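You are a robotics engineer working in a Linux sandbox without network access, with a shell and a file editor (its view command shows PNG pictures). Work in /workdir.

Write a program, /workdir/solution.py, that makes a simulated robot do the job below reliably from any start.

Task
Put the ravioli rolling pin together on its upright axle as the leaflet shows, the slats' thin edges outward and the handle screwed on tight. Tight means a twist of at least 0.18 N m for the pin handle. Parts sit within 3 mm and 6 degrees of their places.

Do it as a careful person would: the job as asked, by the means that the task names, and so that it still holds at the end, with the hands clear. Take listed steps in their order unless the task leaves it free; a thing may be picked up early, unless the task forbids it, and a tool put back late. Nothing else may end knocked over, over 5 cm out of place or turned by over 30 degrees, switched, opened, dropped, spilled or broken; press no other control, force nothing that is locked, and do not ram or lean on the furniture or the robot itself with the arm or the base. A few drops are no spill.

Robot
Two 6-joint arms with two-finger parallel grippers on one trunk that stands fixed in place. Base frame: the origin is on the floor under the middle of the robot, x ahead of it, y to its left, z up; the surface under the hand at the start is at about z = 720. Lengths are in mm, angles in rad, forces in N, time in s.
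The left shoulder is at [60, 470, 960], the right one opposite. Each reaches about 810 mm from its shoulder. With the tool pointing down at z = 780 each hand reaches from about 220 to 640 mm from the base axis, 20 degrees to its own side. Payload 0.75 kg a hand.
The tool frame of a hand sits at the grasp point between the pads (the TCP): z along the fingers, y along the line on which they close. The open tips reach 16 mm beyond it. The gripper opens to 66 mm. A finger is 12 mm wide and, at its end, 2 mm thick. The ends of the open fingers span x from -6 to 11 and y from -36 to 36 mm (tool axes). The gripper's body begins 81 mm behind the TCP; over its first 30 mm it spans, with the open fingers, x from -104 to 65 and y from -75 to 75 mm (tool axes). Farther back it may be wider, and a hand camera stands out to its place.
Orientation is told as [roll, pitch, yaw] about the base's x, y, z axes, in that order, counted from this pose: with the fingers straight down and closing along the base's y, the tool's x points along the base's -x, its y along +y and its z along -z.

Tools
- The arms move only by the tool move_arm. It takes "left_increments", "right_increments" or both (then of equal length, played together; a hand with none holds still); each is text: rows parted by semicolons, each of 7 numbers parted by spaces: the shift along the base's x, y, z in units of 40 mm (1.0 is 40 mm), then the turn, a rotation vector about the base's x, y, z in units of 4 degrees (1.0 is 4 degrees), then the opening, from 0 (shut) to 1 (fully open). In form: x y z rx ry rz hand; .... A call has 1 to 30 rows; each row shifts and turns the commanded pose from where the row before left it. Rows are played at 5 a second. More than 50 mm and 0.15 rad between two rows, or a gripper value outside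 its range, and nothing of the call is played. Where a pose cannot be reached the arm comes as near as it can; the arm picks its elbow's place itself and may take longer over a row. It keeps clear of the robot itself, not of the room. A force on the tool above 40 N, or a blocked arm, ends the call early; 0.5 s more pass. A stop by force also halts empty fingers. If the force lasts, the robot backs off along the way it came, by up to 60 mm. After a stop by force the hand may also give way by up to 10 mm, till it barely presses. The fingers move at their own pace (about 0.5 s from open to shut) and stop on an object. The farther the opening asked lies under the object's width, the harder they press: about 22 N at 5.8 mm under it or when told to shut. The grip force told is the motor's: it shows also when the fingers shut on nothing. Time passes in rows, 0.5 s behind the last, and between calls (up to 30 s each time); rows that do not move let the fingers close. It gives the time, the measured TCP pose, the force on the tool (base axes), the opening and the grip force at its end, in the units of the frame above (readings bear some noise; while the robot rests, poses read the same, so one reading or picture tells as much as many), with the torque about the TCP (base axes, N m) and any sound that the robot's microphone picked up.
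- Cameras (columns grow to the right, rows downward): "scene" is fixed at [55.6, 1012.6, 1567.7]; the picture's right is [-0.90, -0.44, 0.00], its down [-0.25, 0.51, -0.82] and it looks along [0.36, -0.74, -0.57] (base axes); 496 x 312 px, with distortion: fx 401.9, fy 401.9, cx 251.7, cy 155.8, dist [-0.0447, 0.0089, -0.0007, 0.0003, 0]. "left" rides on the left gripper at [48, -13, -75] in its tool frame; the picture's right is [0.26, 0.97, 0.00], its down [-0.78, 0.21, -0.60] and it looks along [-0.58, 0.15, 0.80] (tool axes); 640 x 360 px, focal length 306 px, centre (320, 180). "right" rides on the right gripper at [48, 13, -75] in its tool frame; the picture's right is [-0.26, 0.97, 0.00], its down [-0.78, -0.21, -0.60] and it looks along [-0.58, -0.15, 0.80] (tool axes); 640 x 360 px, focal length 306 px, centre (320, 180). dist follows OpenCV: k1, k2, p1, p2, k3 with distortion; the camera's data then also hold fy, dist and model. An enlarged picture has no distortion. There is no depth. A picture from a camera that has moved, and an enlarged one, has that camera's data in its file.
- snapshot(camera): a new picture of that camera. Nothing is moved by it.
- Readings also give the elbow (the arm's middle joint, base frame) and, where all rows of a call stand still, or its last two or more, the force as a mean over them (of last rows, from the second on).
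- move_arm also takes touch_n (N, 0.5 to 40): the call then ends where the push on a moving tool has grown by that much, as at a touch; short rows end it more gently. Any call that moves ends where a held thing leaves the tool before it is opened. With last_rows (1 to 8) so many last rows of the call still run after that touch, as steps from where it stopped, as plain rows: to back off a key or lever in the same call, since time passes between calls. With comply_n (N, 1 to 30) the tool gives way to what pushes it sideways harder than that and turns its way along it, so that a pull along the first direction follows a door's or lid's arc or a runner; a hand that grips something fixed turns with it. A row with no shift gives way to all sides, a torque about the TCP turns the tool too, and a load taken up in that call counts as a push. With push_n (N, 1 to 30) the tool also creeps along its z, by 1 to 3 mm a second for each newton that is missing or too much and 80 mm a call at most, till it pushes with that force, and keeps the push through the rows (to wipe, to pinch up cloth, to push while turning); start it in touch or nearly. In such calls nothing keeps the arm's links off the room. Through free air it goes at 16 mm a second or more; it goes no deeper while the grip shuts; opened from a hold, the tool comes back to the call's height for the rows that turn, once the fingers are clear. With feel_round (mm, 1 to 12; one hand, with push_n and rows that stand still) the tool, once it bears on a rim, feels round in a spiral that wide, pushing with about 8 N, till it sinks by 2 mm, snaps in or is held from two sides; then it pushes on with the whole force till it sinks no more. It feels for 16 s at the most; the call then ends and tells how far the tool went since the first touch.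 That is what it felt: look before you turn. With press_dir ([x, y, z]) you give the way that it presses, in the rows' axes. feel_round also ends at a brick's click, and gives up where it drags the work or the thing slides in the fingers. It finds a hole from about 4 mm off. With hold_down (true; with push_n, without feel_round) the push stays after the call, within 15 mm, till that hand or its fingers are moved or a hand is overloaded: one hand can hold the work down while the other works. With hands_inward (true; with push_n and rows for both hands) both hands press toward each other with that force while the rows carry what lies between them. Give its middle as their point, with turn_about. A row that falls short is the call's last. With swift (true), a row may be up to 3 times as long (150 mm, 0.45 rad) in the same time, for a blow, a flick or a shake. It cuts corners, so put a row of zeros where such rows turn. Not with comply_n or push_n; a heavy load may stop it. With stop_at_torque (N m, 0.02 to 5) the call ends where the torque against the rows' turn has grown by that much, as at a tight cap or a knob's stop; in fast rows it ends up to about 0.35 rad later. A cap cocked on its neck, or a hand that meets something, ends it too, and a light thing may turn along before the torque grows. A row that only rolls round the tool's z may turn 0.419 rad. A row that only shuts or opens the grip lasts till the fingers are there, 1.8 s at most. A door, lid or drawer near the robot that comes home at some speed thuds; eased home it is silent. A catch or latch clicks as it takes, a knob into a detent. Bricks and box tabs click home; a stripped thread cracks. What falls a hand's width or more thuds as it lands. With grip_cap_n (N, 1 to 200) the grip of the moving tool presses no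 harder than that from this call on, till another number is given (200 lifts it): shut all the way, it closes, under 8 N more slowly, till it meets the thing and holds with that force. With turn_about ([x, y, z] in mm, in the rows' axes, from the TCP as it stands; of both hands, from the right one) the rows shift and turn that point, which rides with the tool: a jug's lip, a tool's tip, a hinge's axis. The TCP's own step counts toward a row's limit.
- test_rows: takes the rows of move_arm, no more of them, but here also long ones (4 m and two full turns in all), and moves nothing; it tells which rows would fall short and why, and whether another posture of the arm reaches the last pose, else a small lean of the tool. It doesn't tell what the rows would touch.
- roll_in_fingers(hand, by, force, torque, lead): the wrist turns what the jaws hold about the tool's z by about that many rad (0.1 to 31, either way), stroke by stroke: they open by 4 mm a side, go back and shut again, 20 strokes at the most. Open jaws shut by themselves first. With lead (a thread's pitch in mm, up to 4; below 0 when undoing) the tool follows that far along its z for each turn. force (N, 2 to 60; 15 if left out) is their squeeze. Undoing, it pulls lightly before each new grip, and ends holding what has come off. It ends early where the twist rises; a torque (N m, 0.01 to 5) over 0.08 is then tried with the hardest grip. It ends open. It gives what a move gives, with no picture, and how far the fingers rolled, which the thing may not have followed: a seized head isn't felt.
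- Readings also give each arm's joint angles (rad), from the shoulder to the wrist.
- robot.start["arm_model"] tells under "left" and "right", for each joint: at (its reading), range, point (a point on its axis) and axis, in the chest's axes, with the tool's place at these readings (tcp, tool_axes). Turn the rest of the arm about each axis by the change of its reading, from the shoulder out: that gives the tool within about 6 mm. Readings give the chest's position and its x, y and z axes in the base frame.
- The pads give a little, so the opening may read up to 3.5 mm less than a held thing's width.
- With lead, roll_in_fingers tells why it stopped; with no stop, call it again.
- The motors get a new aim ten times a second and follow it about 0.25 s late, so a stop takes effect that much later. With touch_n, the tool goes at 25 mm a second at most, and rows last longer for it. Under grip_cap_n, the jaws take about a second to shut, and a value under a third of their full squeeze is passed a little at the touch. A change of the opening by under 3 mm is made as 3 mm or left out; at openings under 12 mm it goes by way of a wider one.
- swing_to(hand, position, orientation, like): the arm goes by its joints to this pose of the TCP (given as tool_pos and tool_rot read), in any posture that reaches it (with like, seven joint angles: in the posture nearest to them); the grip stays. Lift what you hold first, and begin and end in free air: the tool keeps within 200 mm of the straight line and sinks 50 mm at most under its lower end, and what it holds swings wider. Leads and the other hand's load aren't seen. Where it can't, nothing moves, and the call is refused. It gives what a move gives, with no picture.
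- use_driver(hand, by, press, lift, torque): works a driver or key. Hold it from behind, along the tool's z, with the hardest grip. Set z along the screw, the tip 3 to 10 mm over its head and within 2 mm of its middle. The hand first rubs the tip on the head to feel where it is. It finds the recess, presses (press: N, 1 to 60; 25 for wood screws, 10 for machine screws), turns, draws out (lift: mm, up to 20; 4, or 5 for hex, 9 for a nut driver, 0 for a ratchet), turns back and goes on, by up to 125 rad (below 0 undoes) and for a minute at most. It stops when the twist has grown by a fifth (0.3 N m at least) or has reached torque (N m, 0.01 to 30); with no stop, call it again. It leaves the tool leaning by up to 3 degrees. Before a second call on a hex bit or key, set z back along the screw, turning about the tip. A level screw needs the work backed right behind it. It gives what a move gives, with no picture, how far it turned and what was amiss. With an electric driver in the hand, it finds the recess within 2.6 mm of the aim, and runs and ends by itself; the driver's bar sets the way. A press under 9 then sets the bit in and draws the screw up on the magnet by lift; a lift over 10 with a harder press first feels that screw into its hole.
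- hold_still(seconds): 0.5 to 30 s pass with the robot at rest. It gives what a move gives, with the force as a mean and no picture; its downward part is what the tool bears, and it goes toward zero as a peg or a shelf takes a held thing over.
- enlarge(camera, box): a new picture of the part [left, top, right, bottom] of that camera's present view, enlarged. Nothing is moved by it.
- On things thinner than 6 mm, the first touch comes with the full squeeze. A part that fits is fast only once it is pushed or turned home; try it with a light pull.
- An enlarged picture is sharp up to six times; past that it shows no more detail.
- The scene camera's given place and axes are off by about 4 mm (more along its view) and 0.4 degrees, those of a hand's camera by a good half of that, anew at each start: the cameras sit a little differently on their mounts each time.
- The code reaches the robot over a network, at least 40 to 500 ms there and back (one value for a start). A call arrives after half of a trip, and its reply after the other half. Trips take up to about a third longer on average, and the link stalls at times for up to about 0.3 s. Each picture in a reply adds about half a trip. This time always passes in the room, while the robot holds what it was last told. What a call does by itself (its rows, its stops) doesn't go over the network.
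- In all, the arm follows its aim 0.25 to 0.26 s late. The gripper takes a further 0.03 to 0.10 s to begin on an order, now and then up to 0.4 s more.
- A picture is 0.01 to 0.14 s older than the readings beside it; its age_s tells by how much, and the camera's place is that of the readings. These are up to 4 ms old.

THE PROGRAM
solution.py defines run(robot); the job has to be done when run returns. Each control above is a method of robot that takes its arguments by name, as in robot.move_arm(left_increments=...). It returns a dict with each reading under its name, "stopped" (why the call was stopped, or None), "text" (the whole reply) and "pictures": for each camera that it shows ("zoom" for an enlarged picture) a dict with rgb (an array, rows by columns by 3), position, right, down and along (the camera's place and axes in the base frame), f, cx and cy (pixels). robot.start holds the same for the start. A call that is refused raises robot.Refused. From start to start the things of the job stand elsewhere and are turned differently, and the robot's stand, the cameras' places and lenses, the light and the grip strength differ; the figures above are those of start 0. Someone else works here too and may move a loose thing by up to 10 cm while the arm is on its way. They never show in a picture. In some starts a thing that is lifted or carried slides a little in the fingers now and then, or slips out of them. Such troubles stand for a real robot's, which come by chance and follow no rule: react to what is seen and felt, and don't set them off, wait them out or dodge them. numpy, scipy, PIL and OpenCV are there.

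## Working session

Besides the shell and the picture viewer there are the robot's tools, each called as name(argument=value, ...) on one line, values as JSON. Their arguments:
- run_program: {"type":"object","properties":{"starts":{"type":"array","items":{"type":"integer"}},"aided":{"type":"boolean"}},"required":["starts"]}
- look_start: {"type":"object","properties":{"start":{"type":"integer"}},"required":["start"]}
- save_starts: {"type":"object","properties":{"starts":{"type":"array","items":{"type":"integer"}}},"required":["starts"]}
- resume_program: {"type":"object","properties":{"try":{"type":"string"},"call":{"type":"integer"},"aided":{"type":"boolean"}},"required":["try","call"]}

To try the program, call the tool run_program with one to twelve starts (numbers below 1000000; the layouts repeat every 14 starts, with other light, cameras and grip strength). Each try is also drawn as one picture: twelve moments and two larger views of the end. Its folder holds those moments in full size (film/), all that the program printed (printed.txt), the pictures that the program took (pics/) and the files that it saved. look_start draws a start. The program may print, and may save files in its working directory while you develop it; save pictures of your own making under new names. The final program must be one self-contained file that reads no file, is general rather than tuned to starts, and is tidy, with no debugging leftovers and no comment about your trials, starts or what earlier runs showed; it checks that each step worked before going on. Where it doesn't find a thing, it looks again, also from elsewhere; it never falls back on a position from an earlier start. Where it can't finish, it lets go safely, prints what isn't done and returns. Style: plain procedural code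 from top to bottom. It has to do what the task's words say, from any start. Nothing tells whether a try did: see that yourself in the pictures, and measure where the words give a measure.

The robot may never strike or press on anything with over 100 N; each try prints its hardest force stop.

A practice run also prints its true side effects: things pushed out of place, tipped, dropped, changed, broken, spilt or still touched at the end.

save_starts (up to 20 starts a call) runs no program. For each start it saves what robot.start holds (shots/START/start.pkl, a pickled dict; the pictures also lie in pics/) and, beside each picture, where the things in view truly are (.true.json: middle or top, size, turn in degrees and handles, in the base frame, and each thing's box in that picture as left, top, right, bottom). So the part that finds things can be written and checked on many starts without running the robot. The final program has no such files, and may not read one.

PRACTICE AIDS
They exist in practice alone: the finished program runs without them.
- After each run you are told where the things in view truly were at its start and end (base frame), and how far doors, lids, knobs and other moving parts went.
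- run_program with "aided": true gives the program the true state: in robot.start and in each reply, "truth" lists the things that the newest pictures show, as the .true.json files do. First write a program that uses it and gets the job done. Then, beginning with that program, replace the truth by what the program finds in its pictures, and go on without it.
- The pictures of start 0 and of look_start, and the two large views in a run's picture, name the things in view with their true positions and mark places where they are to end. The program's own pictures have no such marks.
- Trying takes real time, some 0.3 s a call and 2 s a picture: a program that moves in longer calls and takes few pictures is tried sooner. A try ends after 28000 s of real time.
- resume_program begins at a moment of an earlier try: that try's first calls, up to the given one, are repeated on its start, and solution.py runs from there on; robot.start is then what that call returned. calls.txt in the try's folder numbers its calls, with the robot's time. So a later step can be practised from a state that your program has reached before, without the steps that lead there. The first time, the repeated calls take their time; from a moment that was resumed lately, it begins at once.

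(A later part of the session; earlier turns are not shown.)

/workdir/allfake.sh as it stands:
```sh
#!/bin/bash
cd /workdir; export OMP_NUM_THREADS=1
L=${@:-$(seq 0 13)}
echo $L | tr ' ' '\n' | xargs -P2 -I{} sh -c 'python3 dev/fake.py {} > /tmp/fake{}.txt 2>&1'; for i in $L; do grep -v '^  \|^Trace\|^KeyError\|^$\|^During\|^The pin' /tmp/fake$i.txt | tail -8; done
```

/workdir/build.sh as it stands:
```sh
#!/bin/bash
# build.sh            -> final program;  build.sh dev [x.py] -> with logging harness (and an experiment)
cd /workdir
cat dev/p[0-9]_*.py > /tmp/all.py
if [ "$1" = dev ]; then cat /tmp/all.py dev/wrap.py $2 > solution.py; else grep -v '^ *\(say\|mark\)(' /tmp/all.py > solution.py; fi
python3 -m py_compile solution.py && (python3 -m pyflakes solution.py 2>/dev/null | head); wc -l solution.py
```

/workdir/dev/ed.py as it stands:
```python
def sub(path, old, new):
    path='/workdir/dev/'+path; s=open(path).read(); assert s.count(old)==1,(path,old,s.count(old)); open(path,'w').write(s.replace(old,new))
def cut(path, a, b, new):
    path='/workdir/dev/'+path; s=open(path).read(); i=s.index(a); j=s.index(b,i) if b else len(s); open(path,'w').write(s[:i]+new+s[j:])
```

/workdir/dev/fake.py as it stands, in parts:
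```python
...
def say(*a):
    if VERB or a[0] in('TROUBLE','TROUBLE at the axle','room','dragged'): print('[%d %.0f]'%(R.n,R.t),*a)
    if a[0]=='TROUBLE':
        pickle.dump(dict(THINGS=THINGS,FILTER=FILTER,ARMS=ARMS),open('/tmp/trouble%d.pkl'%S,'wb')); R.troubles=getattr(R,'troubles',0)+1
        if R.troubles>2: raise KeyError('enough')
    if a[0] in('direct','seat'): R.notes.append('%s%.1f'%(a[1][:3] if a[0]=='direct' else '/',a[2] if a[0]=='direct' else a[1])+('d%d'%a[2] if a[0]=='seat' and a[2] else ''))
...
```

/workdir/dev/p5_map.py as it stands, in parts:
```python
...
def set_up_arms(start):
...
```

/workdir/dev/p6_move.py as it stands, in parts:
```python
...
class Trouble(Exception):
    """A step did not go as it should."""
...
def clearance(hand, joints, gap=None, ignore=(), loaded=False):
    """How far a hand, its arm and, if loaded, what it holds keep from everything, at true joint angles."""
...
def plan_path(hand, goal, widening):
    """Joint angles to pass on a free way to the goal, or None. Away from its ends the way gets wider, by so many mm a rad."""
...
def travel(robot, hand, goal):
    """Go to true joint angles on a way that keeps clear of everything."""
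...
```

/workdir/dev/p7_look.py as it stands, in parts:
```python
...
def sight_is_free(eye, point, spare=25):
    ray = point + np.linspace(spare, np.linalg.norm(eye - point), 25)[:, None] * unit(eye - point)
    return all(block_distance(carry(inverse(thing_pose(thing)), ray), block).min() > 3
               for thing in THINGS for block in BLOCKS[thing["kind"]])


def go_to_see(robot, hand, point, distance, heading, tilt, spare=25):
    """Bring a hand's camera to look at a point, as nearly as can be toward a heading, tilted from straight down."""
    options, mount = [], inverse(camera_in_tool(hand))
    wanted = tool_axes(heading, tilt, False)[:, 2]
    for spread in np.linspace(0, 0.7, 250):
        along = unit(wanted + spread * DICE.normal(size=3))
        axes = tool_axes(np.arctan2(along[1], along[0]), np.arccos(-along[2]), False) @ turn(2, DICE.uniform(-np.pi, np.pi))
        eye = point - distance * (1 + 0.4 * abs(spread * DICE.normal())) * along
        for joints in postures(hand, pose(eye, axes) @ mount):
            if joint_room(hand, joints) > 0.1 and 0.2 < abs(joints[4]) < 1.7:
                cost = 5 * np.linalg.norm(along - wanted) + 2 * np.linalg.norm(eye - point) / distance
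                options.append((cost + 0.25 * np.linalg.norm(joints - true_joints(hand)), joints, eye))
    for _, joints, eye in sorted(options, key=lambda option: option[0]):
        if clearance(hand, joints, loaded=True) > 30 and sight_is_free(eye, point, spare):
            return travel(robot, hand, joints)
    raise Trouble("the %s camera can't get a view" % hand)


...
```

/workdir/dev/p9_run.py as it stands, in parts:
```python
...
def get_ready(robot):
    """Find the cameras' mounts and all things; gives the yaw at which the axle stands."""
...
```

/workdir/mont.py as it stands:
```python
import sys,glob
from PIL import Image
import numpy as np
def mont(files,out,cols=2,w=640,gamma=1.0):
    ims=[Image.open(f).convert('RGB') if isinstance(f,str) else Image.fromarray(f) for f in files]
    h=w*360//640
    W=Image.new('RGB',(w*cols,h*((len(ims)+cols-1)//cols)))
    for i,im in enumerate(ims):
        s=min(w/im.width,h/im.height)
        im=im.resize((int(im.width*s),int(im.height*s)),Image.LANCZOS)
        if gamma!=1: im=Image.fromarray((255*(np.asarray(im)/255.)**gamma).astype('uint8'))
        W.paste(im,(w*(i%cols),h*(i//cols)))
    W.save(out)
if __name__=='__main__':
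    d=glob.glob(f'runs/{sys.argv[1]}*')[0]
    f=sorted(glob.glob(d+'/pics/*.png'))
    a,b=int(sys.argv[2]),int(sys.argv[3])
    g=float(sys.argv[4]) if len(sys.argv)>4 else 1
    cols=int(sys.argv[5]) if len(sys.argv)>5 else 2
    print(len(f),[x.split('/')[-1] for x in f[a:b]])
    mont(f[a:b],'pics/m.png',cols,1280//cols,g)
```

```bash
cd /workdir && cat > /tmp/e5.py <<'E'
exec(open('/workdir/dev/ed.py').read())
cut('p7_look.py','    for _, joints, eye in sorted(options','    raise Trouble("the %s camera','''    good = (joints for _, joints, eye in sorted(options, key=lambda option: option[0])
            if clearance(hand, joints, loaded=True) > 30 and sight_is_free(eye, point, spare))
    for joints in itertools.islice(good, 5):
        if plan_path(hand, joints, 0):
            return travel(robot, hand, joints)
''')
E
python3 /tmp/e5.py && cat > dev/x12.py <<'E'
def dev_run(robot):
    set_up_arms(robot.start); say('wall',time.time()); get_ready(robot); say('wall',time.time())
E
./build.sh dev dev/x12.py; df -h /workdir | tail -1; du -sh runs
```

```text
2100 solution.py
/dev/vda        252G  2.0G   80G   3% /
584M	runs
```

run_program(starts=[1,2,3,4,5,6,7,8,9,10,11,12], aided=true)

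```text
start 1: the program ran to its end; ended at 33 s after 25 calls; force stops 0; side effects: none; picture: runs/026_start1/film.png
truly, at the start (base frame, mm): notched disc middle [391.0, 98.0, 724.0], turned 46.0 degrees; spacer sleeve middle [343.0, 391.0, 740.0], turned -31.0 degrees; notched disc middle [555.0, -200.0, 724.0], turned 17.0 degrees; spacer sleeve middle [337.0, 176.0, 740.0], turned -109.0 degrees; notched disc middle [448.0, -110.0, 724.0], turned 158.0 degrees; spacer sleeve middle [628.0, 177.0, 740.0], turned 146.0 degrees; notched disc middle [289.0, -7.0, 724.0], turned 142.0 degrees; long slat middle [485.0, 195.0, 804.0], turned 179.0 degrees; long slat middle [541.0, 195.0, 804.0], turned 179.0 degrees; long slat middle [484.0, 139.0, 804.0], turned 179.0 degrees; long slat middle [540.0, 139.0, 804.0], turned 179.0 degrees; end collar middle [540.0, 390.0, 724.0], turned -14.0 degrees; pin handle middle [471.0, 291.0, 734.0], turned 139.0 degrees; pin axle middle [535.0, 20.0, 859.0], turned -90.0 degrees; slat holder middle [512.0, 167.0, 747.0], turned -91.0 degrees
truly, at the end (base frame, mm): notched disc middle [391.0, 98.0, 724.0], turned 46.0 degrees; spacer sleeve middle [343.0, 391.0, 740.0], turned -31.0 degrees; notched disc middle [555.0, -200.0, 724.0], turned 17.0 degrees; spacer sleeve middle [337.0, 176.0, 740.0], turned -109.0 degrees; notched disc middle [448.0, -110.0, 724.0], turned 158.0 degrees; spacer sleeve middle [628.0, 177.0, 740.0], turned 146.0 degrees; notched disc middle [289.0, -7.0, 724.0], turned 142.0 degrees; long slat middle [485.0, 195.0, 804.0], turned 179.0 degrees; long slat middle [541.0, 195.0, 804.0], turned 179.0 degrees; long slat middle [484.0, 139.0, 804.0], turned 179.0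 degrees; long slat middle [540.0, 139.0, 804.0], turned 179.0 degrees; end collar middle [540.0, 390.0, 724.0], turned -14.0 degrees; pin handle middle [471.0, 291.0, 734.0], turned 139.0 degrees; pin axle middle [535.0, 20.0, 859.0], turned -90.0 degrees; slat holder middle [512.0, 167.0, 747.0], turned -91.0 degrees; leaflet middle [848.0, 155.0, 853.0], turned -94.0 degrees
[25 33s] MARK surveyed
[25 33s] wall 1798850785.14
[25 33s] cpu 7.75

start 2: the program ran to its end; ended at 72 s after 55 calls; force stops 0; side effects: none; picture: runs/026_start2/film.png
truly, at the start (base frame, mm): notched disc middle [365.0, -265.0, 724.0], turned -75.0 degrees; spacer sleeve middle [587.0, 435.0, 740.0], turned -13.0 degrees; notched disc middle [359.0, 43.0, 724.0], turned 146.0 degrees; spacer sleeve middle [357.0, 135.0, 740.0], turned -157.0 degrees; notched disc middle [496.0, -71.0, 724.0], turned 28.0 degrees; spacer sleeve middle [614.0, 169.0, 740.0], turned 51.0 degrees; notched disc middle [627.0, 264.0, 724.0], turned -132.0 degrees; long slat middle [450.0, 300.0, 804.0], turned 165.0 degrees; long slat middle [504.0, 285.0, 804.0], turned 165.0 degrees; long slat middle [435.0, 246.0, 804.0], turned 165.0 degrees; end collar middle [509.0, 409.0, 724.0], turned 148.0 degrees; pin handle middle [368.0, 493.0, 734.0], turned -169.0 degrees; pin axle middle [535.0, 70.0, 859.0], turned -90.0 degrees; slat holder middle [470.0, 265.0, 747.0], turned -105.0 degrees
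truly, at the end (base frame, mm): notched disc middle [365.0, -265.0, 724.0], turned -75.0 degrees; spacer sleeve middle [587.0, 435.0, 740.0], turned -13.0 degrees; notched disc middle [359.0, 43.0, 724.0], turned 146.0 degrees; notched disc middle [496.0, -71.0, 724.0], turned 28.0 degrees; spacer sleeve middle [614.0, 169.0, 740.0], turned 51.0 degrees; notched disc middle [627.0, 264.0, 724.0], turned -132.0 degrees; long slat middle [450.0, 300.0, 804.0], turned 165.0 degrees; long slat middle [504.0, 285.0, 804.0], turned 165.0 degrees; long slat middle [435.0, 246.0, 804.0], turned 165.0 degrees; long slat middle [489.0, 231.0, 804.0], turned 165.0 degrees; end collar middle [509.0, 409.0, 724.0], turned 148.0 degrees; pin handle middle [368.0, 493.0, 734.0], turned -169.0 degrees; pin axle middle [535.0, 70.0, 859.0], turned -90.0 degrees; slat holder middle [470.0, 265.0, 747.0], turned -105.0 degrees; leaflet middle [823.0, 331.0, 853.0], turned -87.0 degrees
[55 70s] MARK surveyed
[55 70s] wall 1798850866.94
[55 70s] cpu 12.71

start 3: the program ran to its end; ended at 73 s after 53 calls; force stops 0; side effects: none; picture: runs/026_start3/film.png
truly, at the start (base frame, mm): notched disc middle [316.0, 22.0, 724.0], turned 140.0 degrees; spacer sleeve middle [468.0, 148.0, 740.0], turned -7.0 degrees; notched disc middle [495.0, -99.0, 724.0], turned 27.0 degrees; spacer sleeve middle [434.0, 199.0, 740.0], turned 72.0 degrees; notched disc middle [385.0, -330.0, 724.0], turned -64.0 degrees; spacer sleeve middle [311.0, 215.0, 740.0], turned 178.0 degrees; notched disc middle [509.0, -194.0, 724.0], turned 99.0 degrees; long slat middle [546.0, 218.0, 804.0], turned 159.0 degrees; long slat middle [599.0, 199.0, 804.0], turned 159.0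 degrees; long slat middle [527.0, 166.0, 804.0], turned 159.0 degrees; long slat middle [579.0, 146.0, 804.0], turned 159.0 degrees; end collar middle [498.0, 461.0, 724.0], turned 133.0 degrees; pin handle middle [613.0, 349.0, 734.0], turned -43.0 degrees; pin axle middle [535.0, 20.0, 859.0], turned -90.0 degrees; slat holder middle [563.0, 182.0, 747.0], turned -111.0 degrees
truly, at the end (base frame, mm): notched disc middle [316.0, 22.0, 724.0], turned 140.0 degrees; spacer sleeve middle [468.0, 148.0, 740.0], turned -7.0 degrees; notched disc middle [495.0, -99.0, 724.0], turned 27.0 degrees; spacer sleeve middle [434.0, 199.0, 740.0], turned 72.0 degrees; spacer sleeve middle [311.0, 215.0, 740.0], turned 178.0 degrees; notched disc middle [509.0, -194.0, 724.0], turned 99.0 degrees; long slat middle [546.0, 218.0, 804.0], turned 159.0 degrees; long slat middle [599.0, 199.0, 804.0], turned 159.0 degrees; long slat middle [527.0, 166.0, 804.0], turned 159.0 degrees; long slat middle [579.0, 146.0, 804.0], turned 159.0 degrees; end collar middle [498.0, 461.0, 724.0], turned 133.0 degrees; pin handle middle [613.0, 349.0, 734.0], turned -43.0 degrees; pin axle middle [535.0, 20.0, 859.0], turned -90.0 degrees; slat holder middle [563.0, 182.0, 747.0], turned -111.0 degrees
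[53 72s] MARK surveyed
[53 72s] wall 1798850873.25
[53 72s] cpu 17.60

start 4: the program ran to its end; ended at 63 s after 49 calls; force stops 0; side effects: none; picture: runs/026_start4/film.png
truly, at the start (base frame, mm): notched disc middle [378.0, 134.0, 724.0], turned -108.0 degrees; spacer sleeve middle [455.0, 332.0, 740.0], turned 3.0 degrees; notched disc middle [306.0, -89.0, 724.0], turned 80.0 degrees; spacer sleeve middle [612.0, 372.0, 740.0], turned 21.0 degrees; notched disc middle [533.0, -130.0, 724.0], turned -179.0 degrees; spacer sleeve middle [261.0, 213.0, 740.0], turned 9.0 degrees; notched disc middle [401.0, -200.0, 724.0], turned 162.0 degrees; long slat middle [504.0, 219.0, 804.0], turned -172.0 degrees; long slat middle [559.0, 227.0, 804.0], turned -172.0 degrees; long slat middle [512.0, 164.0, 804.0], turned -172.0 degrees; long slat middle [568.0, 172.0, 804.0], turned -172.0 degrees; end collar middle [411.0, -8.0, 724.0], turned -1.0 degrees; pin handle middle [294.0, 305.0, 734.0], turned -14.0 degrees; pin axle middle [535.0, 20.0, 859.0], turned -90.0 degrees; slat holder middle [536.0, 196.0, 747.0], turned -82.0 degrees
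truly, at the end (base frame, mm): notched disc middle [378.0, 134.0, 724.0], turned -108.0 degrees; spacer sleeve middle [455.0, 332.0, 740.0], turned 3.0 degrees; notched disc middle [306.0, -89.0, 724.0], turned 80.0 degrees; spacer sleeve middle [612.0, 372.0, 740.0], turned 21.0 degrees; notched disc middle [533.0, -130.0, 724.0], turned -179.0 degrees; spacer sleeve middle [261.0, 213.0, 740.0], turned 9.0 degrees; notched disc middle [401.0, -200.0, 724.0], turned 162.0 degrees; long slat middle [504.0, 219.0, 804.0], turned -172.0 degrees; long slat middle [559.0, 227.0, 804.0], turned -172.0 degrees; long slat middle [512.0, 164.0, 804.0], turned -172.0 degrees; long slat middle [568.0, 172.0, 804.0], turned -172.0 degrees; end collar middle [411.0, -8.0, 724.0], turned -1.0 degrees; pin handle middle [294.0, 305.0, 734.0], turned -14.0 degrees; pin axle middle [535.0, 20.0, 859.0], turned -90.0 degrees; slat holder middle [536.0, 196.0, 747.0], turned -82.0 degrees; leaflet middle [803.0, 189.0, 853.0], turned -75.0 degrees
[49 63s] ['holder', 'slat'] dis[3,-2,0] sle[2,-1,0] dis[3,-2,0] sle[4,-1,0] dis[2,-2,0] sle[2,-1,0] dis[3,-2,0] col[3,-2,0] han[3,-1,0] axl[3,-2,0]
[49 63s] Traceback (most recent call last):
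  File "solution.py", line 2095, in run
    try: (dev_run if 'dev_run' in globals() else _run)(robot)
         ~~~~~~~~~~~~~~~~~~~~~~~~~~~~~~~~~~~~~~~~~~~~~^^^^^^^
  File "solution.py", line 2100, in dev_run
    set_up_arms(robot.start); say('wall',time.time()); get_ready(robot); say('wall',time.time())
                                                       ~~~~~~~~~^^^^^^^
  File "solution.py", line 1945, in get_ready
    raise Trouble("the axle or the slat holder is not to be found")
<run_path>.Trouble: the axle or the slat holder is not to be found

[49 63s] cpu 9.14

start 5: the program ran to its end; ended at 32 s after 25 calls; force stops 0; side effects: none; picture: runs/026_start5/film.png
truly, at the start (base frame, mm): notched disc middle [309.0, -32.0, 724.0], turned 175.0 degrees; spacer sleeve middle [315.0, 126.0, 740.0], turned 166.0 degrees; notched disc middle [421.0, -16.0, 724.0], turned -26.0 degrees; spacer sleeve middle [631.0, 328.0, 740.0], turned 124.0 degrees; notched disc middle [460.0, -269.0, 724.0], turned -140.0 degrees; spacer sleeve middle [607.0, 415.0, 740.0], turned 1.0 degrees; notched disc middle [451.0, -119.0, 724.0], turned 105.0 degrees; long slat middle [465.0, 189.0, 804.0], turned 170.0 degrees; long slat middle [520.0, 180.0, 804.0], turned 170.0 degrees; long slat middle [455.0, 134.0, 804.0], turned 170.0 degrees; long slat middle [511.0, 124.0, 804.0], turned 170.0 degrees; end collar middle [506.0, 339.0, 724.0], turned 118.0 degrees; pin handle middle [627.0, 148.0, 734.0], turned -40.0 degrees; pin axle middle [535.0, 20.0, 859.0], turned -90.0 degrees; slat holder middle [488.0, 157.0, 747.0], turned -100.0 degrees
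truly, at the end (base frame, mm): notched disc middle [309.0, -32.0, 724.0], turned 175.0 degrees; spacer sleeve middle [315.0, 126.0, 740.0], turned 166.0 degrees; notched disc middle [421.0, -16.0, 724.0], turned -26.0 degrees; spacer sleeve middle [631.0, 328.0, 740.0], turned 124.0 degrees; spacer sleeve middle [607.0, 415.0, 740.0], turned 1.0 degrees; notched disc middle [451.0, -119.0, 724.0], turned 105.0 degrees; long slat middle [465.0, 189.0, 804.0], turned 170.0 degrees; long slat middle [520.0, 180.0, 804.0], turned 170.0 degrees; long slat middle [455.0, 134.0, 804.0], turned 170.0 degrees; long slat middle [511.0, 124.0, 804.0], turned 170.0 degrees; end collar middle [506.0, 339.0, 724.0], turned 118.0 degrees; pin handle middle [627.0, 148.0, 734.0], turned -40.0 degrees; pin axle middle [535.0, 20.0, 859.0], turned -90.0 degrees; slat holder middle [488.0, 157.0, 747.0], turned -100.0 degrees; leaflet middle [812.0, 229.0, 853.0], turned -90.0 degrees
[25 31s] MARK surveyed
[25 31s] wall 1798850808.26
[25 31s] cpu 6.55

start 6: the program ran to its end; ended at 31 s after 25 calls; force stops 0; side effects: none; picture: runs/026_start6/film.png
truly, at the start (base frame, mm): notched disc middle [316.0, -98.0, 724.0], turned 18.0 degrees; spacer sleeve middle [605.0, 344.0, 740.0], turned 46.0 degrees; notched disc middle [402.0, -17.0, 724.0], turned -179.0 degrees; spacer sleeve middle [609.0, 190.0, 740.0], turned 19.0 degrees; notched disc middle [688.0, -168.0, 724.0], turned -77.0 degrees; spacer sleeve middle [365.0, 204.0, 740.0], turned -105.0 degrees; notched disc middle [527.0, -130.0, 724.0], turned -49.0 degrees; long slat middle [453.0, 168.0, 804.0], turned -171.0 degrees; long slat middle [508.0, 176.0, 804.0], turned -171.0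 degrees; long slat middle [461.0, 113.0, 804.0], turned -171.0 degrees; long slat middle [517.0, 121.0, 804.0], turned -171.0 degrees; end collar middle [624.0, 85.0, 724.0], turned -88.0 degrees; pin handle middle [322.0, 103.0, 734.0], turned 95.0 degrees; pin axle middle [535.0, 20.0, 859.0], turned -90.0 degrees; slat holder middle [485.0, 144.0, 747.0], turned -81.0 degrees
truly, at the end (base frame, mm): notched disc middle [316.0, -98.0, 724.0], turned 18.0 degrees; spacer sleeve middle [605.0, 344.0, 740.0], turned 46.0 degrees; notched disc middle [402.0, -17.0, 724.0], turned -179.0 degrees; spacer sleeve middle [609.0, 190.0, 740.0], turned 19.0 degrees; notched disc middle [688.0, -168.0, 724.0], turned -77.0 degrees; spacer sleeve middle [365.0, 204.0, 740.0], turned -105.0 degrees; notched disc middle [527.0, -130.0, 724.0], turned -49.0 degrees; long slat middle [453.0, 168.0, 804.0], turned -171.0 degrees; long slat middle [508.0, 176.0, 804.0], turned -171.0 degrees; long slat middle [461.0, 113.0, 804.0], turned -171.0 degrees; long slat middle [517.0, 121.0, 804.0], turned -171.0 degrees; end collar middle [624.0, 85.0, 724.0], turned -88.0 degrees; pin handle middle [322.0, 103.0, 734.0], turned 95.0 degrees; pin axle middle [535.0, 20.0, 859.0], turned -90.0 degrees; slat holder middle [485.0, 144.0, 747.0], turned -81.0 degrees; leaflet middle [818.0, 231.0, 853.0], turned -87.0 degrees
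[25 30s] MARK surveyed
[25 30s] wall 1798850808.39
[25 30s] cpu 7.51

start 7: the program ran to its end; ended at 30 s after 24 calls; force stops 0; side effects: none; picture: runs/026_start7/film.png
truly, at the start (base frame, mm): notched disc middle [600.0, -309.0, 724.0], turned -70.0 degrees; spacer sleeve middle [560.0, 552.0, 740.0], turned 6.0 degrees; notched disc middle [343.0, 64.0, 724.0], turned -105.0 degrees; spacer sleeve middle [562.0, 383.0, 740.0], turned -161.0 degrees; notched disc middle [345.0, -59.0, 724.0], turned 104.0 degrees; spacer sleeve middle [526.0, 444.0, 740.0], turned 144.0 degrees; notched disc middle [427.0, -175.0, 724.0], turned 45.0 degrees; long slat middle [555.0, 305.0, 804.0], turned 159.0 degrees; long slat middle [607.0, 284.0, 804.0], turned 159.0 degrees; long slat middle [535.0, 252.0, 804.0], turned 159.0 degrees; long slat middle [587.0, 232.0, 804.0], turned 159.0 degrees; end collar middle [300.0, 213.0, 724.0], turned -143.0 degrees; pin handle middle [420.0, 191.0, 734.0], turned -155.0 degrees; pin axle middle [535.0, 70.0, 859.0], turned -90.0 degrees
truly, at the end (base frame, mm): notched disc middle [600.0, -309.0, 724.0], turned -70.0 degrees; notched disc middle [343.0, 64.0, 724.0], turned -105.0 degrees; notched disc middle [345.0, -59.0, 724.0], turned 104.0 degrees; notched disc middle [427.0, -175.0, 724.0], turned 45.0 degrees; long slat middle [587.0, 232.0, 804.0], turned 159.0 degrees; end collar middle [300.0, 213.0, 724.0], turned -143.0 degrees; pin axle middle [535.0, 70.0, 859.0], turned -90.0 degrees; slat holder middle [571.0, 268.0, 747.0], turned -111.0 degrees; leaflet middle [818.0, 305.0, 853.0], turned -78.0 degrees
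[24 29s] MARK surveyed
[24 29s] wall 1798850783.30
[24 29s] cpu 6.86

start 8: the program ran to its end; ended at 33 s after 26 calls; force stops 0; side effects: none; picture: runs/026_start8/film.png
truly, at the start (base frame, mm): notched disc middle [363.0, -234.0, 724.0], turned 46.0 degrees; spacer sleeve middle [438.0, 105.0, 740.0], turned -133.0 degrees; notched disc middle [481.0, -100.0, 724.0], turned -96.0 degrees; spacer sleeve middle [389.0, 322.0, 740.0], turned 76.0 degrees; notched disc middle [614.0, -311.0, 724.0], turned 171.0 degrees; spacer sleeve middle [501.0, 305.0, 740.0], turned -69.0 degrees; notched disc middle [628.0, -96.0, 724.0], turned -81.0 degrees; long slat middle [466.0, 224.0, 804.0], turned 180.0 degrees; long slat middle [522.0, 224.0, 804.0], turned 180.0 degrees; long slat middle [466.0, 168.0, 804.0], turned 180.0 degrees; long slat middle [522.0, 168.0, 804.0], turned 180.0 degrees; end collar middle [628.0, 107.0, 724.0], turned -32.0 degrees; pin handle middle [470.0, 477.0, 734.0], turned -60.0 degrees; pin axle middle [535.0, 20.0, 859.0], turned -90.0 degrees; slat holder middle [494.0, 196.0, 747.0], turned -90.0 degrees
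truly, at the end (base frame, mm): notched disc middle [363.0, -234.0, 724.0], turned 46.0 degrees; spacer sleeve middle [438.0, 105.0, 740.0], turned -133.0 degrees; notched disc middle [481.0, -100.0, 724.0], turned -96.0 degrees; spacer sleeve middle [389.0, 322.0, 740.0], turned 76.0 degrees; notched disc middle [614.0, -311.0, 724.0], turned 171.0 degrees; spacer sleeve middle [501.0, 305.0, 740.0], turned -69.0 degrees; notched disc middle [628.0, -96.0, 724.0], turned -81.0 degrees; long slat middle [466.0, 224.0, 804.0], turned 180.0 degrees; long slat middle [522.0, 224.0, 804.0], turned 180.0 degrees; long slat middle [466.0, 168.0, 804.0], turned 180.0 degrees; long slat middle [522.0, 168.0, 804.0], turned 180.0 degrees; end collar middle [628.0, 107.0, 724.0], turned -32.0 degrees; pin handle middle [470.0, 477.0, 734.0], turned -60.0 degrees; pin axle middle [535.0, 20.0, 859.0], turned -90.0 degrees; slat holder middle [494.0, 196.0, 747.0], turned -90.0 degrees; leaflet middle [818.0, 138.0, 853.0], turned -98.0 degrees
[26 32s] MARK surveyed
[26 32s] wall 1798850784.60
[26 32s] cpu 6.36

start 9: the program ran to its end; ended at 32 s after 23 calls; force stops 0; side effects: none; picture: runs/026_start9/film.png
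truly, at the start (base frame, mm): notched disc middle [374.0, -36.0, 724.0], turned 179.0 degrees; spacer sleeve middle [384.0, 118.0, 740.0], turned -138.0 degrees; notched disc middle [524.0, -314.0, 724.0], turned -144.0 degrees; spacer sleeve middle [527.0, 366.0, 740.0], turned 164.0 degrees; notched disc middle [365.0, -207.0, 724.0], turned -65.0 degrees; spacer sleeve middle [645.0, 355.0, 740.0], turned 0.0 degrees; notched disc middle [578.0, -125.0, 724.0], turned -97.0 degrees; long slat middle [522.0, 206.0, 804.0], turned 143.0 degrees; long slat middle [566.0, 172.0, 804.0], turned 143.0 degrees; long slat middle [488.0, 161.0, 804.0], turned 143.0 degrees; long slat middle [533.0, 127.0, 804.0], turned 143.0 degrees; end collar middle [392.0, 285.0, 724.0], turned -15.0 degrees; pin handle middle [548.0, 281.0, 734.0], turned 174.0 degrees; pin axle middle [535.0, 20.0, 859.0], turned -90.0 degrees; slat holder middle [527.0, 167.0, 747.0], turned -127.0 degrees
truly, at the end (base frame, mm): notched disc middle [374.0, -36.0, 724.0], turned 179.0 degrees; spacer sleeve middle [384.0, 118.0, 740.0], turned -138.0 degrees; notched disc middle [524.0, -314.0, 724.0], turned -144.0 degrees; notched disc middle [365.0, -207.0, 724.0], turned -65.0 degrees; notched disc middle [578.0, -125.0, 724.0], turned -97.0 degrees; long slat middle [566.0, 172.0, 804.0], turned 143.0 degrees; long slat middle [488.0, 161.0, 804.0], turned 143.0 degrees; long slat middle [533.0, 127.0, 804.0], turned 143.0 degrees; end collar middle [392.0, 285.0, 724.0], turned -15.0 degrees; pin axle middle [535.0, 20.0, 859.0], turned -90.0 degrees; slat holder middle [527.0, 167.0, 747.0], turned -127.0 degrees; leaflet middle [807.0, 209.0, 853.0], turned -87.0 degrees
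[23 31s] MARK surveyed
[23 31s] wall 1798850811.60
[23 31s] cpu 9.66

start 10: the program ran to its end; ended at 29 s after 24 calls; force stops 0; side effects: none; picture: runs/026_start10/film.png
truly, at the start (base frame, mm): notched disc middle [424.0, -239.0, 724.0], turned -176.0 degrees; spacer sleeve middle [475.0, 341.0, 740.0], turned 27.0 degrees; notched disc middle [634.0, -252.0, 724.0], turned -37.0 degrees; spacer sleeve middle [386.0, 254.0, 740.0], turned -43.0 degrees; notched disc middle [349.0, -58.0, 724.0], turned -156.0 degrees; spacer sleeve middle [617.0, 459.0, 740.0], turned 77.0 degrees; notched disc middle [358.0, 47.0, 724.0], turned 30.0 degrees; long slat middle [482.0, 230.0, 804.0], turned 177.0 degrees; long slat middle [537.0, 228.0, 804.0], turned 177.0 degrees; long slat middle [479.0, 174.0, 804.0], turned 177.0 degrees; long slat middle [535.0, 172.0, 804.0], turned 177.0 degrees; end collar middle [634.0, 134.0, 724.0], turned 116.0 degrees; pin handle middle [561.0, 368.0, 734.0], turned -153.0 degrees; slat holder middle [508.0, 201.0, 747.0], turned -93.0 degrees; pin axle middle [535.0, 20.0, 859.0], turned -90.0 degrees
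truly, at the end (base frame, mm): notched disc middle [424.0, -239.0, 724.0], turned -176.0 degrees; spacer sleeve middle [475.0, 341.0, 740.0], turned 27.0 degrees; notched disc middle [634.0, -252.0, 724.0], turned -37.0 degrees; spacer sleeve middle [386.0, 254.0, 740.0], turned -43.0 degrees; notched disc middle [349.0, -58.0, 724.0], turned -156.0 degrees; spacer sleeve middle [617.0, 459.0, 740.0], turned 77.0 degrees; notched disc middle [358.0, 47.0, 724.0], turned 30.0 degrees; long slat middle [482.0, 230.0, 804.0], turned 177.0 degrees; long slat middle [537.0, 228.0, 804.0], turned 177.0 degrees; long slat middle [479.0, 174.0, 804.0], turned 177.0 degrees; long slat middle [535.0, 172.0, 804.0], turned 177.0 degrees; end collar middle [634.0, 134.0, 724.0], turned 116.0 degrees; pin handle middle [561.0, 368.0, 734.0], turned -153.0 degrees; pin axle middle [535.0, 20.0, 859.0], turned -90.0 degrees; slat holder middle [508.0, 201.0, 747.0], turned -93.0 degrees; leaflet middle [806.0, 254.0, 853.0], turned -95.0 degrees
[24 28s] MARK surveyed
[24 28s] wall 1798850809.02
[24 28s] cpu 6.16

start 11: the program ran to its end; ended at 79 s after 56 calls; force stops 0; side effects: none; picture: runs/026_start11/film.png
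truly, at the start (base frame, mm): notched disc middle [392.0, -107.0, 724.0], turned -36.0 degrees; spacer sleeve middle [670.0, 127.0, 740.0], turned 22.0 degrees; notched disc middle [580.0, -34.0, 724.0], turned 29.0 degrees; spacer sleeve middle [481.0, 493.0, 740.0], turned -98.0 degrees; notched disc middle [399.0, 85.0, 724.0], turned -165.0 degrees; spacer sleeve middle [412.0, 219.0, 740.0], turned -86.0 degrees; notched disc middle [234.0, -153.0, 724.0], turned -26.0 degrees; long slat middle [477.0, 258.0, 804.0], turned 180.0 degrees; long slat middle [533.0, 258.0, 804.0], turned 180.0 degrees; long slat middle [477.0, 202.0, 804.0], turned 180.0 degrees; long slat middle [533.0, 202.0, 804.0], turned 180.0 degrees; end collar middle [631.0, 376.0, 724.0], turned -34.0 degrees; pin handle middle [621.0, 246.0, 734.0], turned 28.0 degrees; pin axle middle [535.0, 70.0, 859.0], turned -90.0 degrees; slat holder middle [505.0, 230.0, 747.0], turned -90.0 degrees
truly, at the end (base frame, mm): spacer sleeve middle [670.0, 127.0, 740.0], turned 22.0 degrees; notched disc middle [580.0, -34.0, 724.0], turned 29.0 degrees; spacer sleeve middle [481.0, 493.0, 740.0], turned -98.0 degrees; notched disc middle [399.0, 85.0, 724.0], turned -165.0 degrees; spacer sleeve middle [412.0, 219.0, 740.0], turned -86.0 degrees; long slat middle [477.0, 258.0, 804.0], turned 180.0 degrees; long slat middle [533.0, 258.0, 804.0], turned 180.0 degrees; long slat middle [477.0, 202.0, 804.0], turned 180.0 degrees; long slat middle [533.0, 202.0, 804.0], turned 180.0 degrees; end collar middle [631.0, 376.0, 724.0], turned -34.0 degrees; pin handle middle [621.0, 246.0, 734.0], turned 28.0 degrees; pin axle middle [535.0, 70.0, 859.0], turned -90.0 degrees; slat holder middle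 [505.0, 230.0, 747.0], turned -90.0 degrees; leaflet middle [852.0, 234.0, 853.0], turned -90.0 degrees
[56 77s] MARK surveyed
[56 77s] wall 1798850875.51
[56 77s] cpu 14.57

start 12: the program ran to its end; ended at 57 s after 48 calls; force stops 0; side effects: none; picture: runs/026_start12/film.png
truly, at the start (base frame, mm): notched disc middle [348.0, 49.0, 724.0], turned 86.0 degrees; spacer sleeve middle [657.0, 283.0, 740.0], turned 78.0 degrees; notched disc middle [318.0, -147.0, 724.0], turned 62.0 degrees; spacer sleeve middle [645.0, 128.0, 740.0], turned 126.0 degrees; notched disc middle [556.0, -278.0, 724.0], turned -169.0 degrees; spacer sleeve middle [405.0, 300.0, 740.0], turned 12.0 degrees; notched disc middle [575.0, -115.0, 724.0], turned 100.0 degrees; long slat middle [489.0, 190.0, 804.0], turned -146.0 degrees; long slat middle [535.0, 221.0, 804.0], turned -146.0 degrees; long slat middle [520.0, 143.0, 804.0], turned -146.0 degrees; long slat middle [566.0, 174.0, 804.0], turned -146.0 degrees; end collar middle [561.0, 361.0, 724.0], turned 66.0 degrees; pin handle middle [292.0, 197.0, 734.0], turned 75.0 degrees; pin axle middle [535.0, 20.0, 859.0], turned -90.0 degrees; slat holder middle [527.0, 182.0, 747.0], turned -56.0 degrees
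truly, at the end (base frame, mm): notched disc middle [348.0, 49.0, 724.0], turned 86.0 degrees; spacer sleeve middle [657.0, 283.0, 740.0], turned 78.0 degrees; notched disc middle [318.0, -147.0, 724.0], turned 62.0 degrees; spacer sleeve middle [645.0, 128.0, 740.0], turned 126.0 degrees; notched disc middle [556.0, -278.0, 724.0], turned -169.0 degrees; spacer sleeve middle [405.0, 300.0, 740.0], turned 12.0 degrees; notched disc middle [575.0, -115.0, 724.0], turned 100.0 degrees; long slat middle [489.0, 190.0, 804.0], turned -146.0 degrees; long slat middle [535.0, 221.0, 804.0], turned -146.0 degrees; long slat middle [520.0, 143.0, 804.0], turned -146.0 degrees; long slat middle [566.0, 174.0, 804.0], turned -146.0 degrees; end collar middle [561.0, 361.0, 724.0], turned 66.0 degrees; pin handle middle [292.0, 197.0, 734.0], turned 75.0 degrees; pin axle middle [535.0, 20.0, 859.0], turned -90.0 degrees; slat holder middle [527.0, 182.0, 747.0], turned -56.0 degrees; leaflet middle [834.0, 294.0, 853.0], turned -85.0 degrees
[48 57s] ['holder', 'slat'] dis[0,1,0] sle[1,2,0] dis[0,-1,0] sle[1,1,0] dis[1,0,0] sle[-1,2,0] dis[1,0,0] col[0,2,0] han[-1,1,0] axl[0,1,0]
[48 57s] Traceback (most recent call last):
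  File "solution.py", line 2095, in run
    try: (dev_run if 'dev_run' in globals() else _run)(robot)
         ~~~~~~~~~~~~~~~~~~~~~~~~~~~~~~~~~~~~~~~~~~~~~^^^^^^^
  File "solution.py", line 2100, in dev_run
    set_up_arms(robot.start); say('wall',time.time()); get_ready(robot); say('wall',time.time())
                                                       ~~~~~~~~~^^^^^^^
  File "solution.py", line 1945, in get_ready
    raise Trouble("the axle or the slat holder is not to be found")
<run_path>.Trouble: the axle or the slat holder is not to be found

[48 57s] cpu 12.59
```

```bash
cd /workdir; for s in 1 2 3 4 5 6 7 8 9 10 11 12; do echo "== $s $(grep wall runs/026_start$s/say.txt | awk '{printf "%s ", substr($4,7)}')"; grep -h "^\[[0-9]* [0-9]*s\] \[" runs/026_start$s/say.txt | head -1; grep -c False runs/026_start$s/say.txt; done; cat v.py; ls runs/026_start4/v*.jpg
```

```text
== 1 0740.67 0785.14 
[19 26s] [] dis[0,2,0] sle[-1,4,0] dis[2,3,0] sle[0,3,0] dis[1,2,0] sle[0,4,0] dis[0,2,0] sla[0,4,0] sla[0,3,0] sla[0,4,0] sla[0,3,0] col[-1,5,0] han[-1,4,0] axl[1,3,0] hol[1,4,0]
0
== 2 0778.74 0866.94 
[49 62s] ['disc', 'sleeve'] dis[9,-7,0] sle[-5,-6,0] dis[15,-315,0] sle[250,27,0] dis[-122,-201,0] sle[-7,-7,0] dis[-7,-7,0] sla[-8,-5,0] sla[-8,-5,1] sla[-8,-4,0] col[-7,-5,0] han[-6,-3,0] axl[13,-9,0] hol[-8,-4,0]
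21
== 3 0781.90 0873.25 
[47 64s] ['disc', 'handle'] dis[35,-21,0] sle[14,21,0] dis[27,-35,0] sle[48,-30,0] dis[11,-25,0] sle[49,-21,0] dis[13,60,0] sla[12,25,0] sla[-5,-27,0] sla[14,24,0] sla[15,26,0] col[0,22,0] axl[35,-37,0] hol[14,26,0]
31
== 4 0740.67 all',time.time()) 
[49 63s] ['holder', 'slat'] dis[3,-2,0] sle[2,-1,0] dis[3,-2,0] sle[4,-1,0] dis[2,-2,0] sle[2,-1,0] dis[3,-2,0] col[3,-2,0] han[3,-1,0] axl[3,-2,0]
1
== 5 0761.07 0808.26 
[19 25s] [] dis[7,3,0] sle[5,4,0] dis[7,4,0] sle[5,7,0] dis[10,4,0] sle[4,8,0] dis[8,4,0] sla[5,5,0] sla[5,6,0] sla[6,5,0] sla[5,6,0] col[4,6,0] han[6,7,0] axl[7,5,0] hol[5,5,0]
0
== 6 0761.65 0808.39 
[19 24s] [] dis[0,-5,0] sle[5,-4,0] dis[0,-5,0] sle[4,-6,0] dis[0,-8,0] sle[2,-3,0] dis[0,-6,0] sla[2,-5,0] sla[2,-5,0] sla[2,-5,0] sla[1,-5,0] col[2,-6,0] han[1,-4,0] axl[1,-6,0] hol[2,-4,0]
1
== 7 0740.67 0783.30 
[19 24s] [] dis[-2,10,0] sle[-14,12,0] dis[-8,7,0] sle[-11,11,0] dis[-5,7,0] sle[-13,12,0] dis[-4,8,0] sla[-11,11,0] sla[-10,12,0] sla[-10,11,0] sla[-10,12,0] col[-10,7,0] han[-10,9,0] axl[-7,10,0]
0
== 8 0740.68 0784.60 
[20 25s] [] dis[2,-3,0] sle[6,-3,0] dis[4,-5,0] sle[7,-1,0] dis[2,-6,0] sle[7,-4,0] dis[5,-6,0] sla[7,-3,0] sla[7,-4,0] sla[6,-3,0] sla[6,-4,0] col[6,-5,0] han[8,-2,0] axl[5,-5,0] hol[7,-4,0]
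0
== 9 0761.89 0811.60 
[18 26s] [] dis[-1,0,0] sle[0,1,0] dis[1,0,0] sle[0,3,0] dis[0,0,0] sle[1,3,0] dis[0,1,0] sla[-1,2,0] sla[0,2,0] sla[-1,2,0] sla[-1,2,0] col[-1,2,0] han[0,2,0] axl[0,1,0] hol[0,1,0]
1
== 10 0764.11 0809.02 
[18 22s] [] dis[-5,0,0] sle[-7,2,0] dis[-4,1,0] sle[-7,2,0] dis[-6,0,0] sle[-7,4,0] dis[-6,1,0] sla[-7,2,0] sla[-6,2,0] sla[-6,2,0] sla[-6,2,0] col[-6,3,0] han[-7,4,0] axl[-6,2,0] hol[-6,2,0]
0
== 11 0780.58 0875.51 
[49 66s] ['disc', 'collar', 'sleeve'] dis[-98,-58,0] sle[-258,85,0] dis[-286,-131,0] sle[5,-7,0] dis[-105,-250,0] sle[0,-7,0] dis[60,-12,0] sla[1,-8,0] sla[1,-9,0] sla[0,-9,0] sla[0,-10,0] han[2,-10,0] axl[-2,-10,0] hol[1,-9,0]
20
== 12 0776.66 all',time.time()) 
[48 57s] ['holder', 'slat'] dis[0,1,0] sle[1,2,0] dis[0,-1,0] sle[1,1,0] dis[1,0,0] sle[-1,2,0] dis[1,0,0] col[0,2,0] han[-1,1,0] axl[0,1,0]
0
import sys,glob
from mont import mont
d=sorted(glob.glob('runs/%s*'%sys.argv[1]))[-1]
a,b=int(sys.argv[2]),int(sys.argv[3]); cols=int(sys.argv[4]) if len(sys.argv)>4 else 2
f=[x for x in sorted(glob.glob(d+'/v*.jpg')) if a<=int(x[-8:-4])<=b]
print([x[-8:-4] for x in f]); mont(f,'pics/m.png',cols,min(640,1440//cols))
runs/026_start4/v0001.jpg
runs/026_start4/v0002.jpg
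runs/026_start4/v0007.jpg
runs/026_start4/v0009.jpg
runs/026_start4/v0011.jpg
runs/026_start4/v0013.jpg
runs/026_start4/v0015.jpg
runs/026_start4/v0019.jpg
runs/026_start4/v0022.jpg
runs/026_start4/v0024.jpg
runs/026_start4/v0027.jpg
runs/026_start4/v0030.jpg
runs/026_start4/v0035.jpg
runs/026_start4/v0037.jpg
runs/026_start4/v0040.jpg
runs/026_start4/v0042.jpg
runs/026_start4/v0045.jpg
runs/026_start4/v0049.jpg
```

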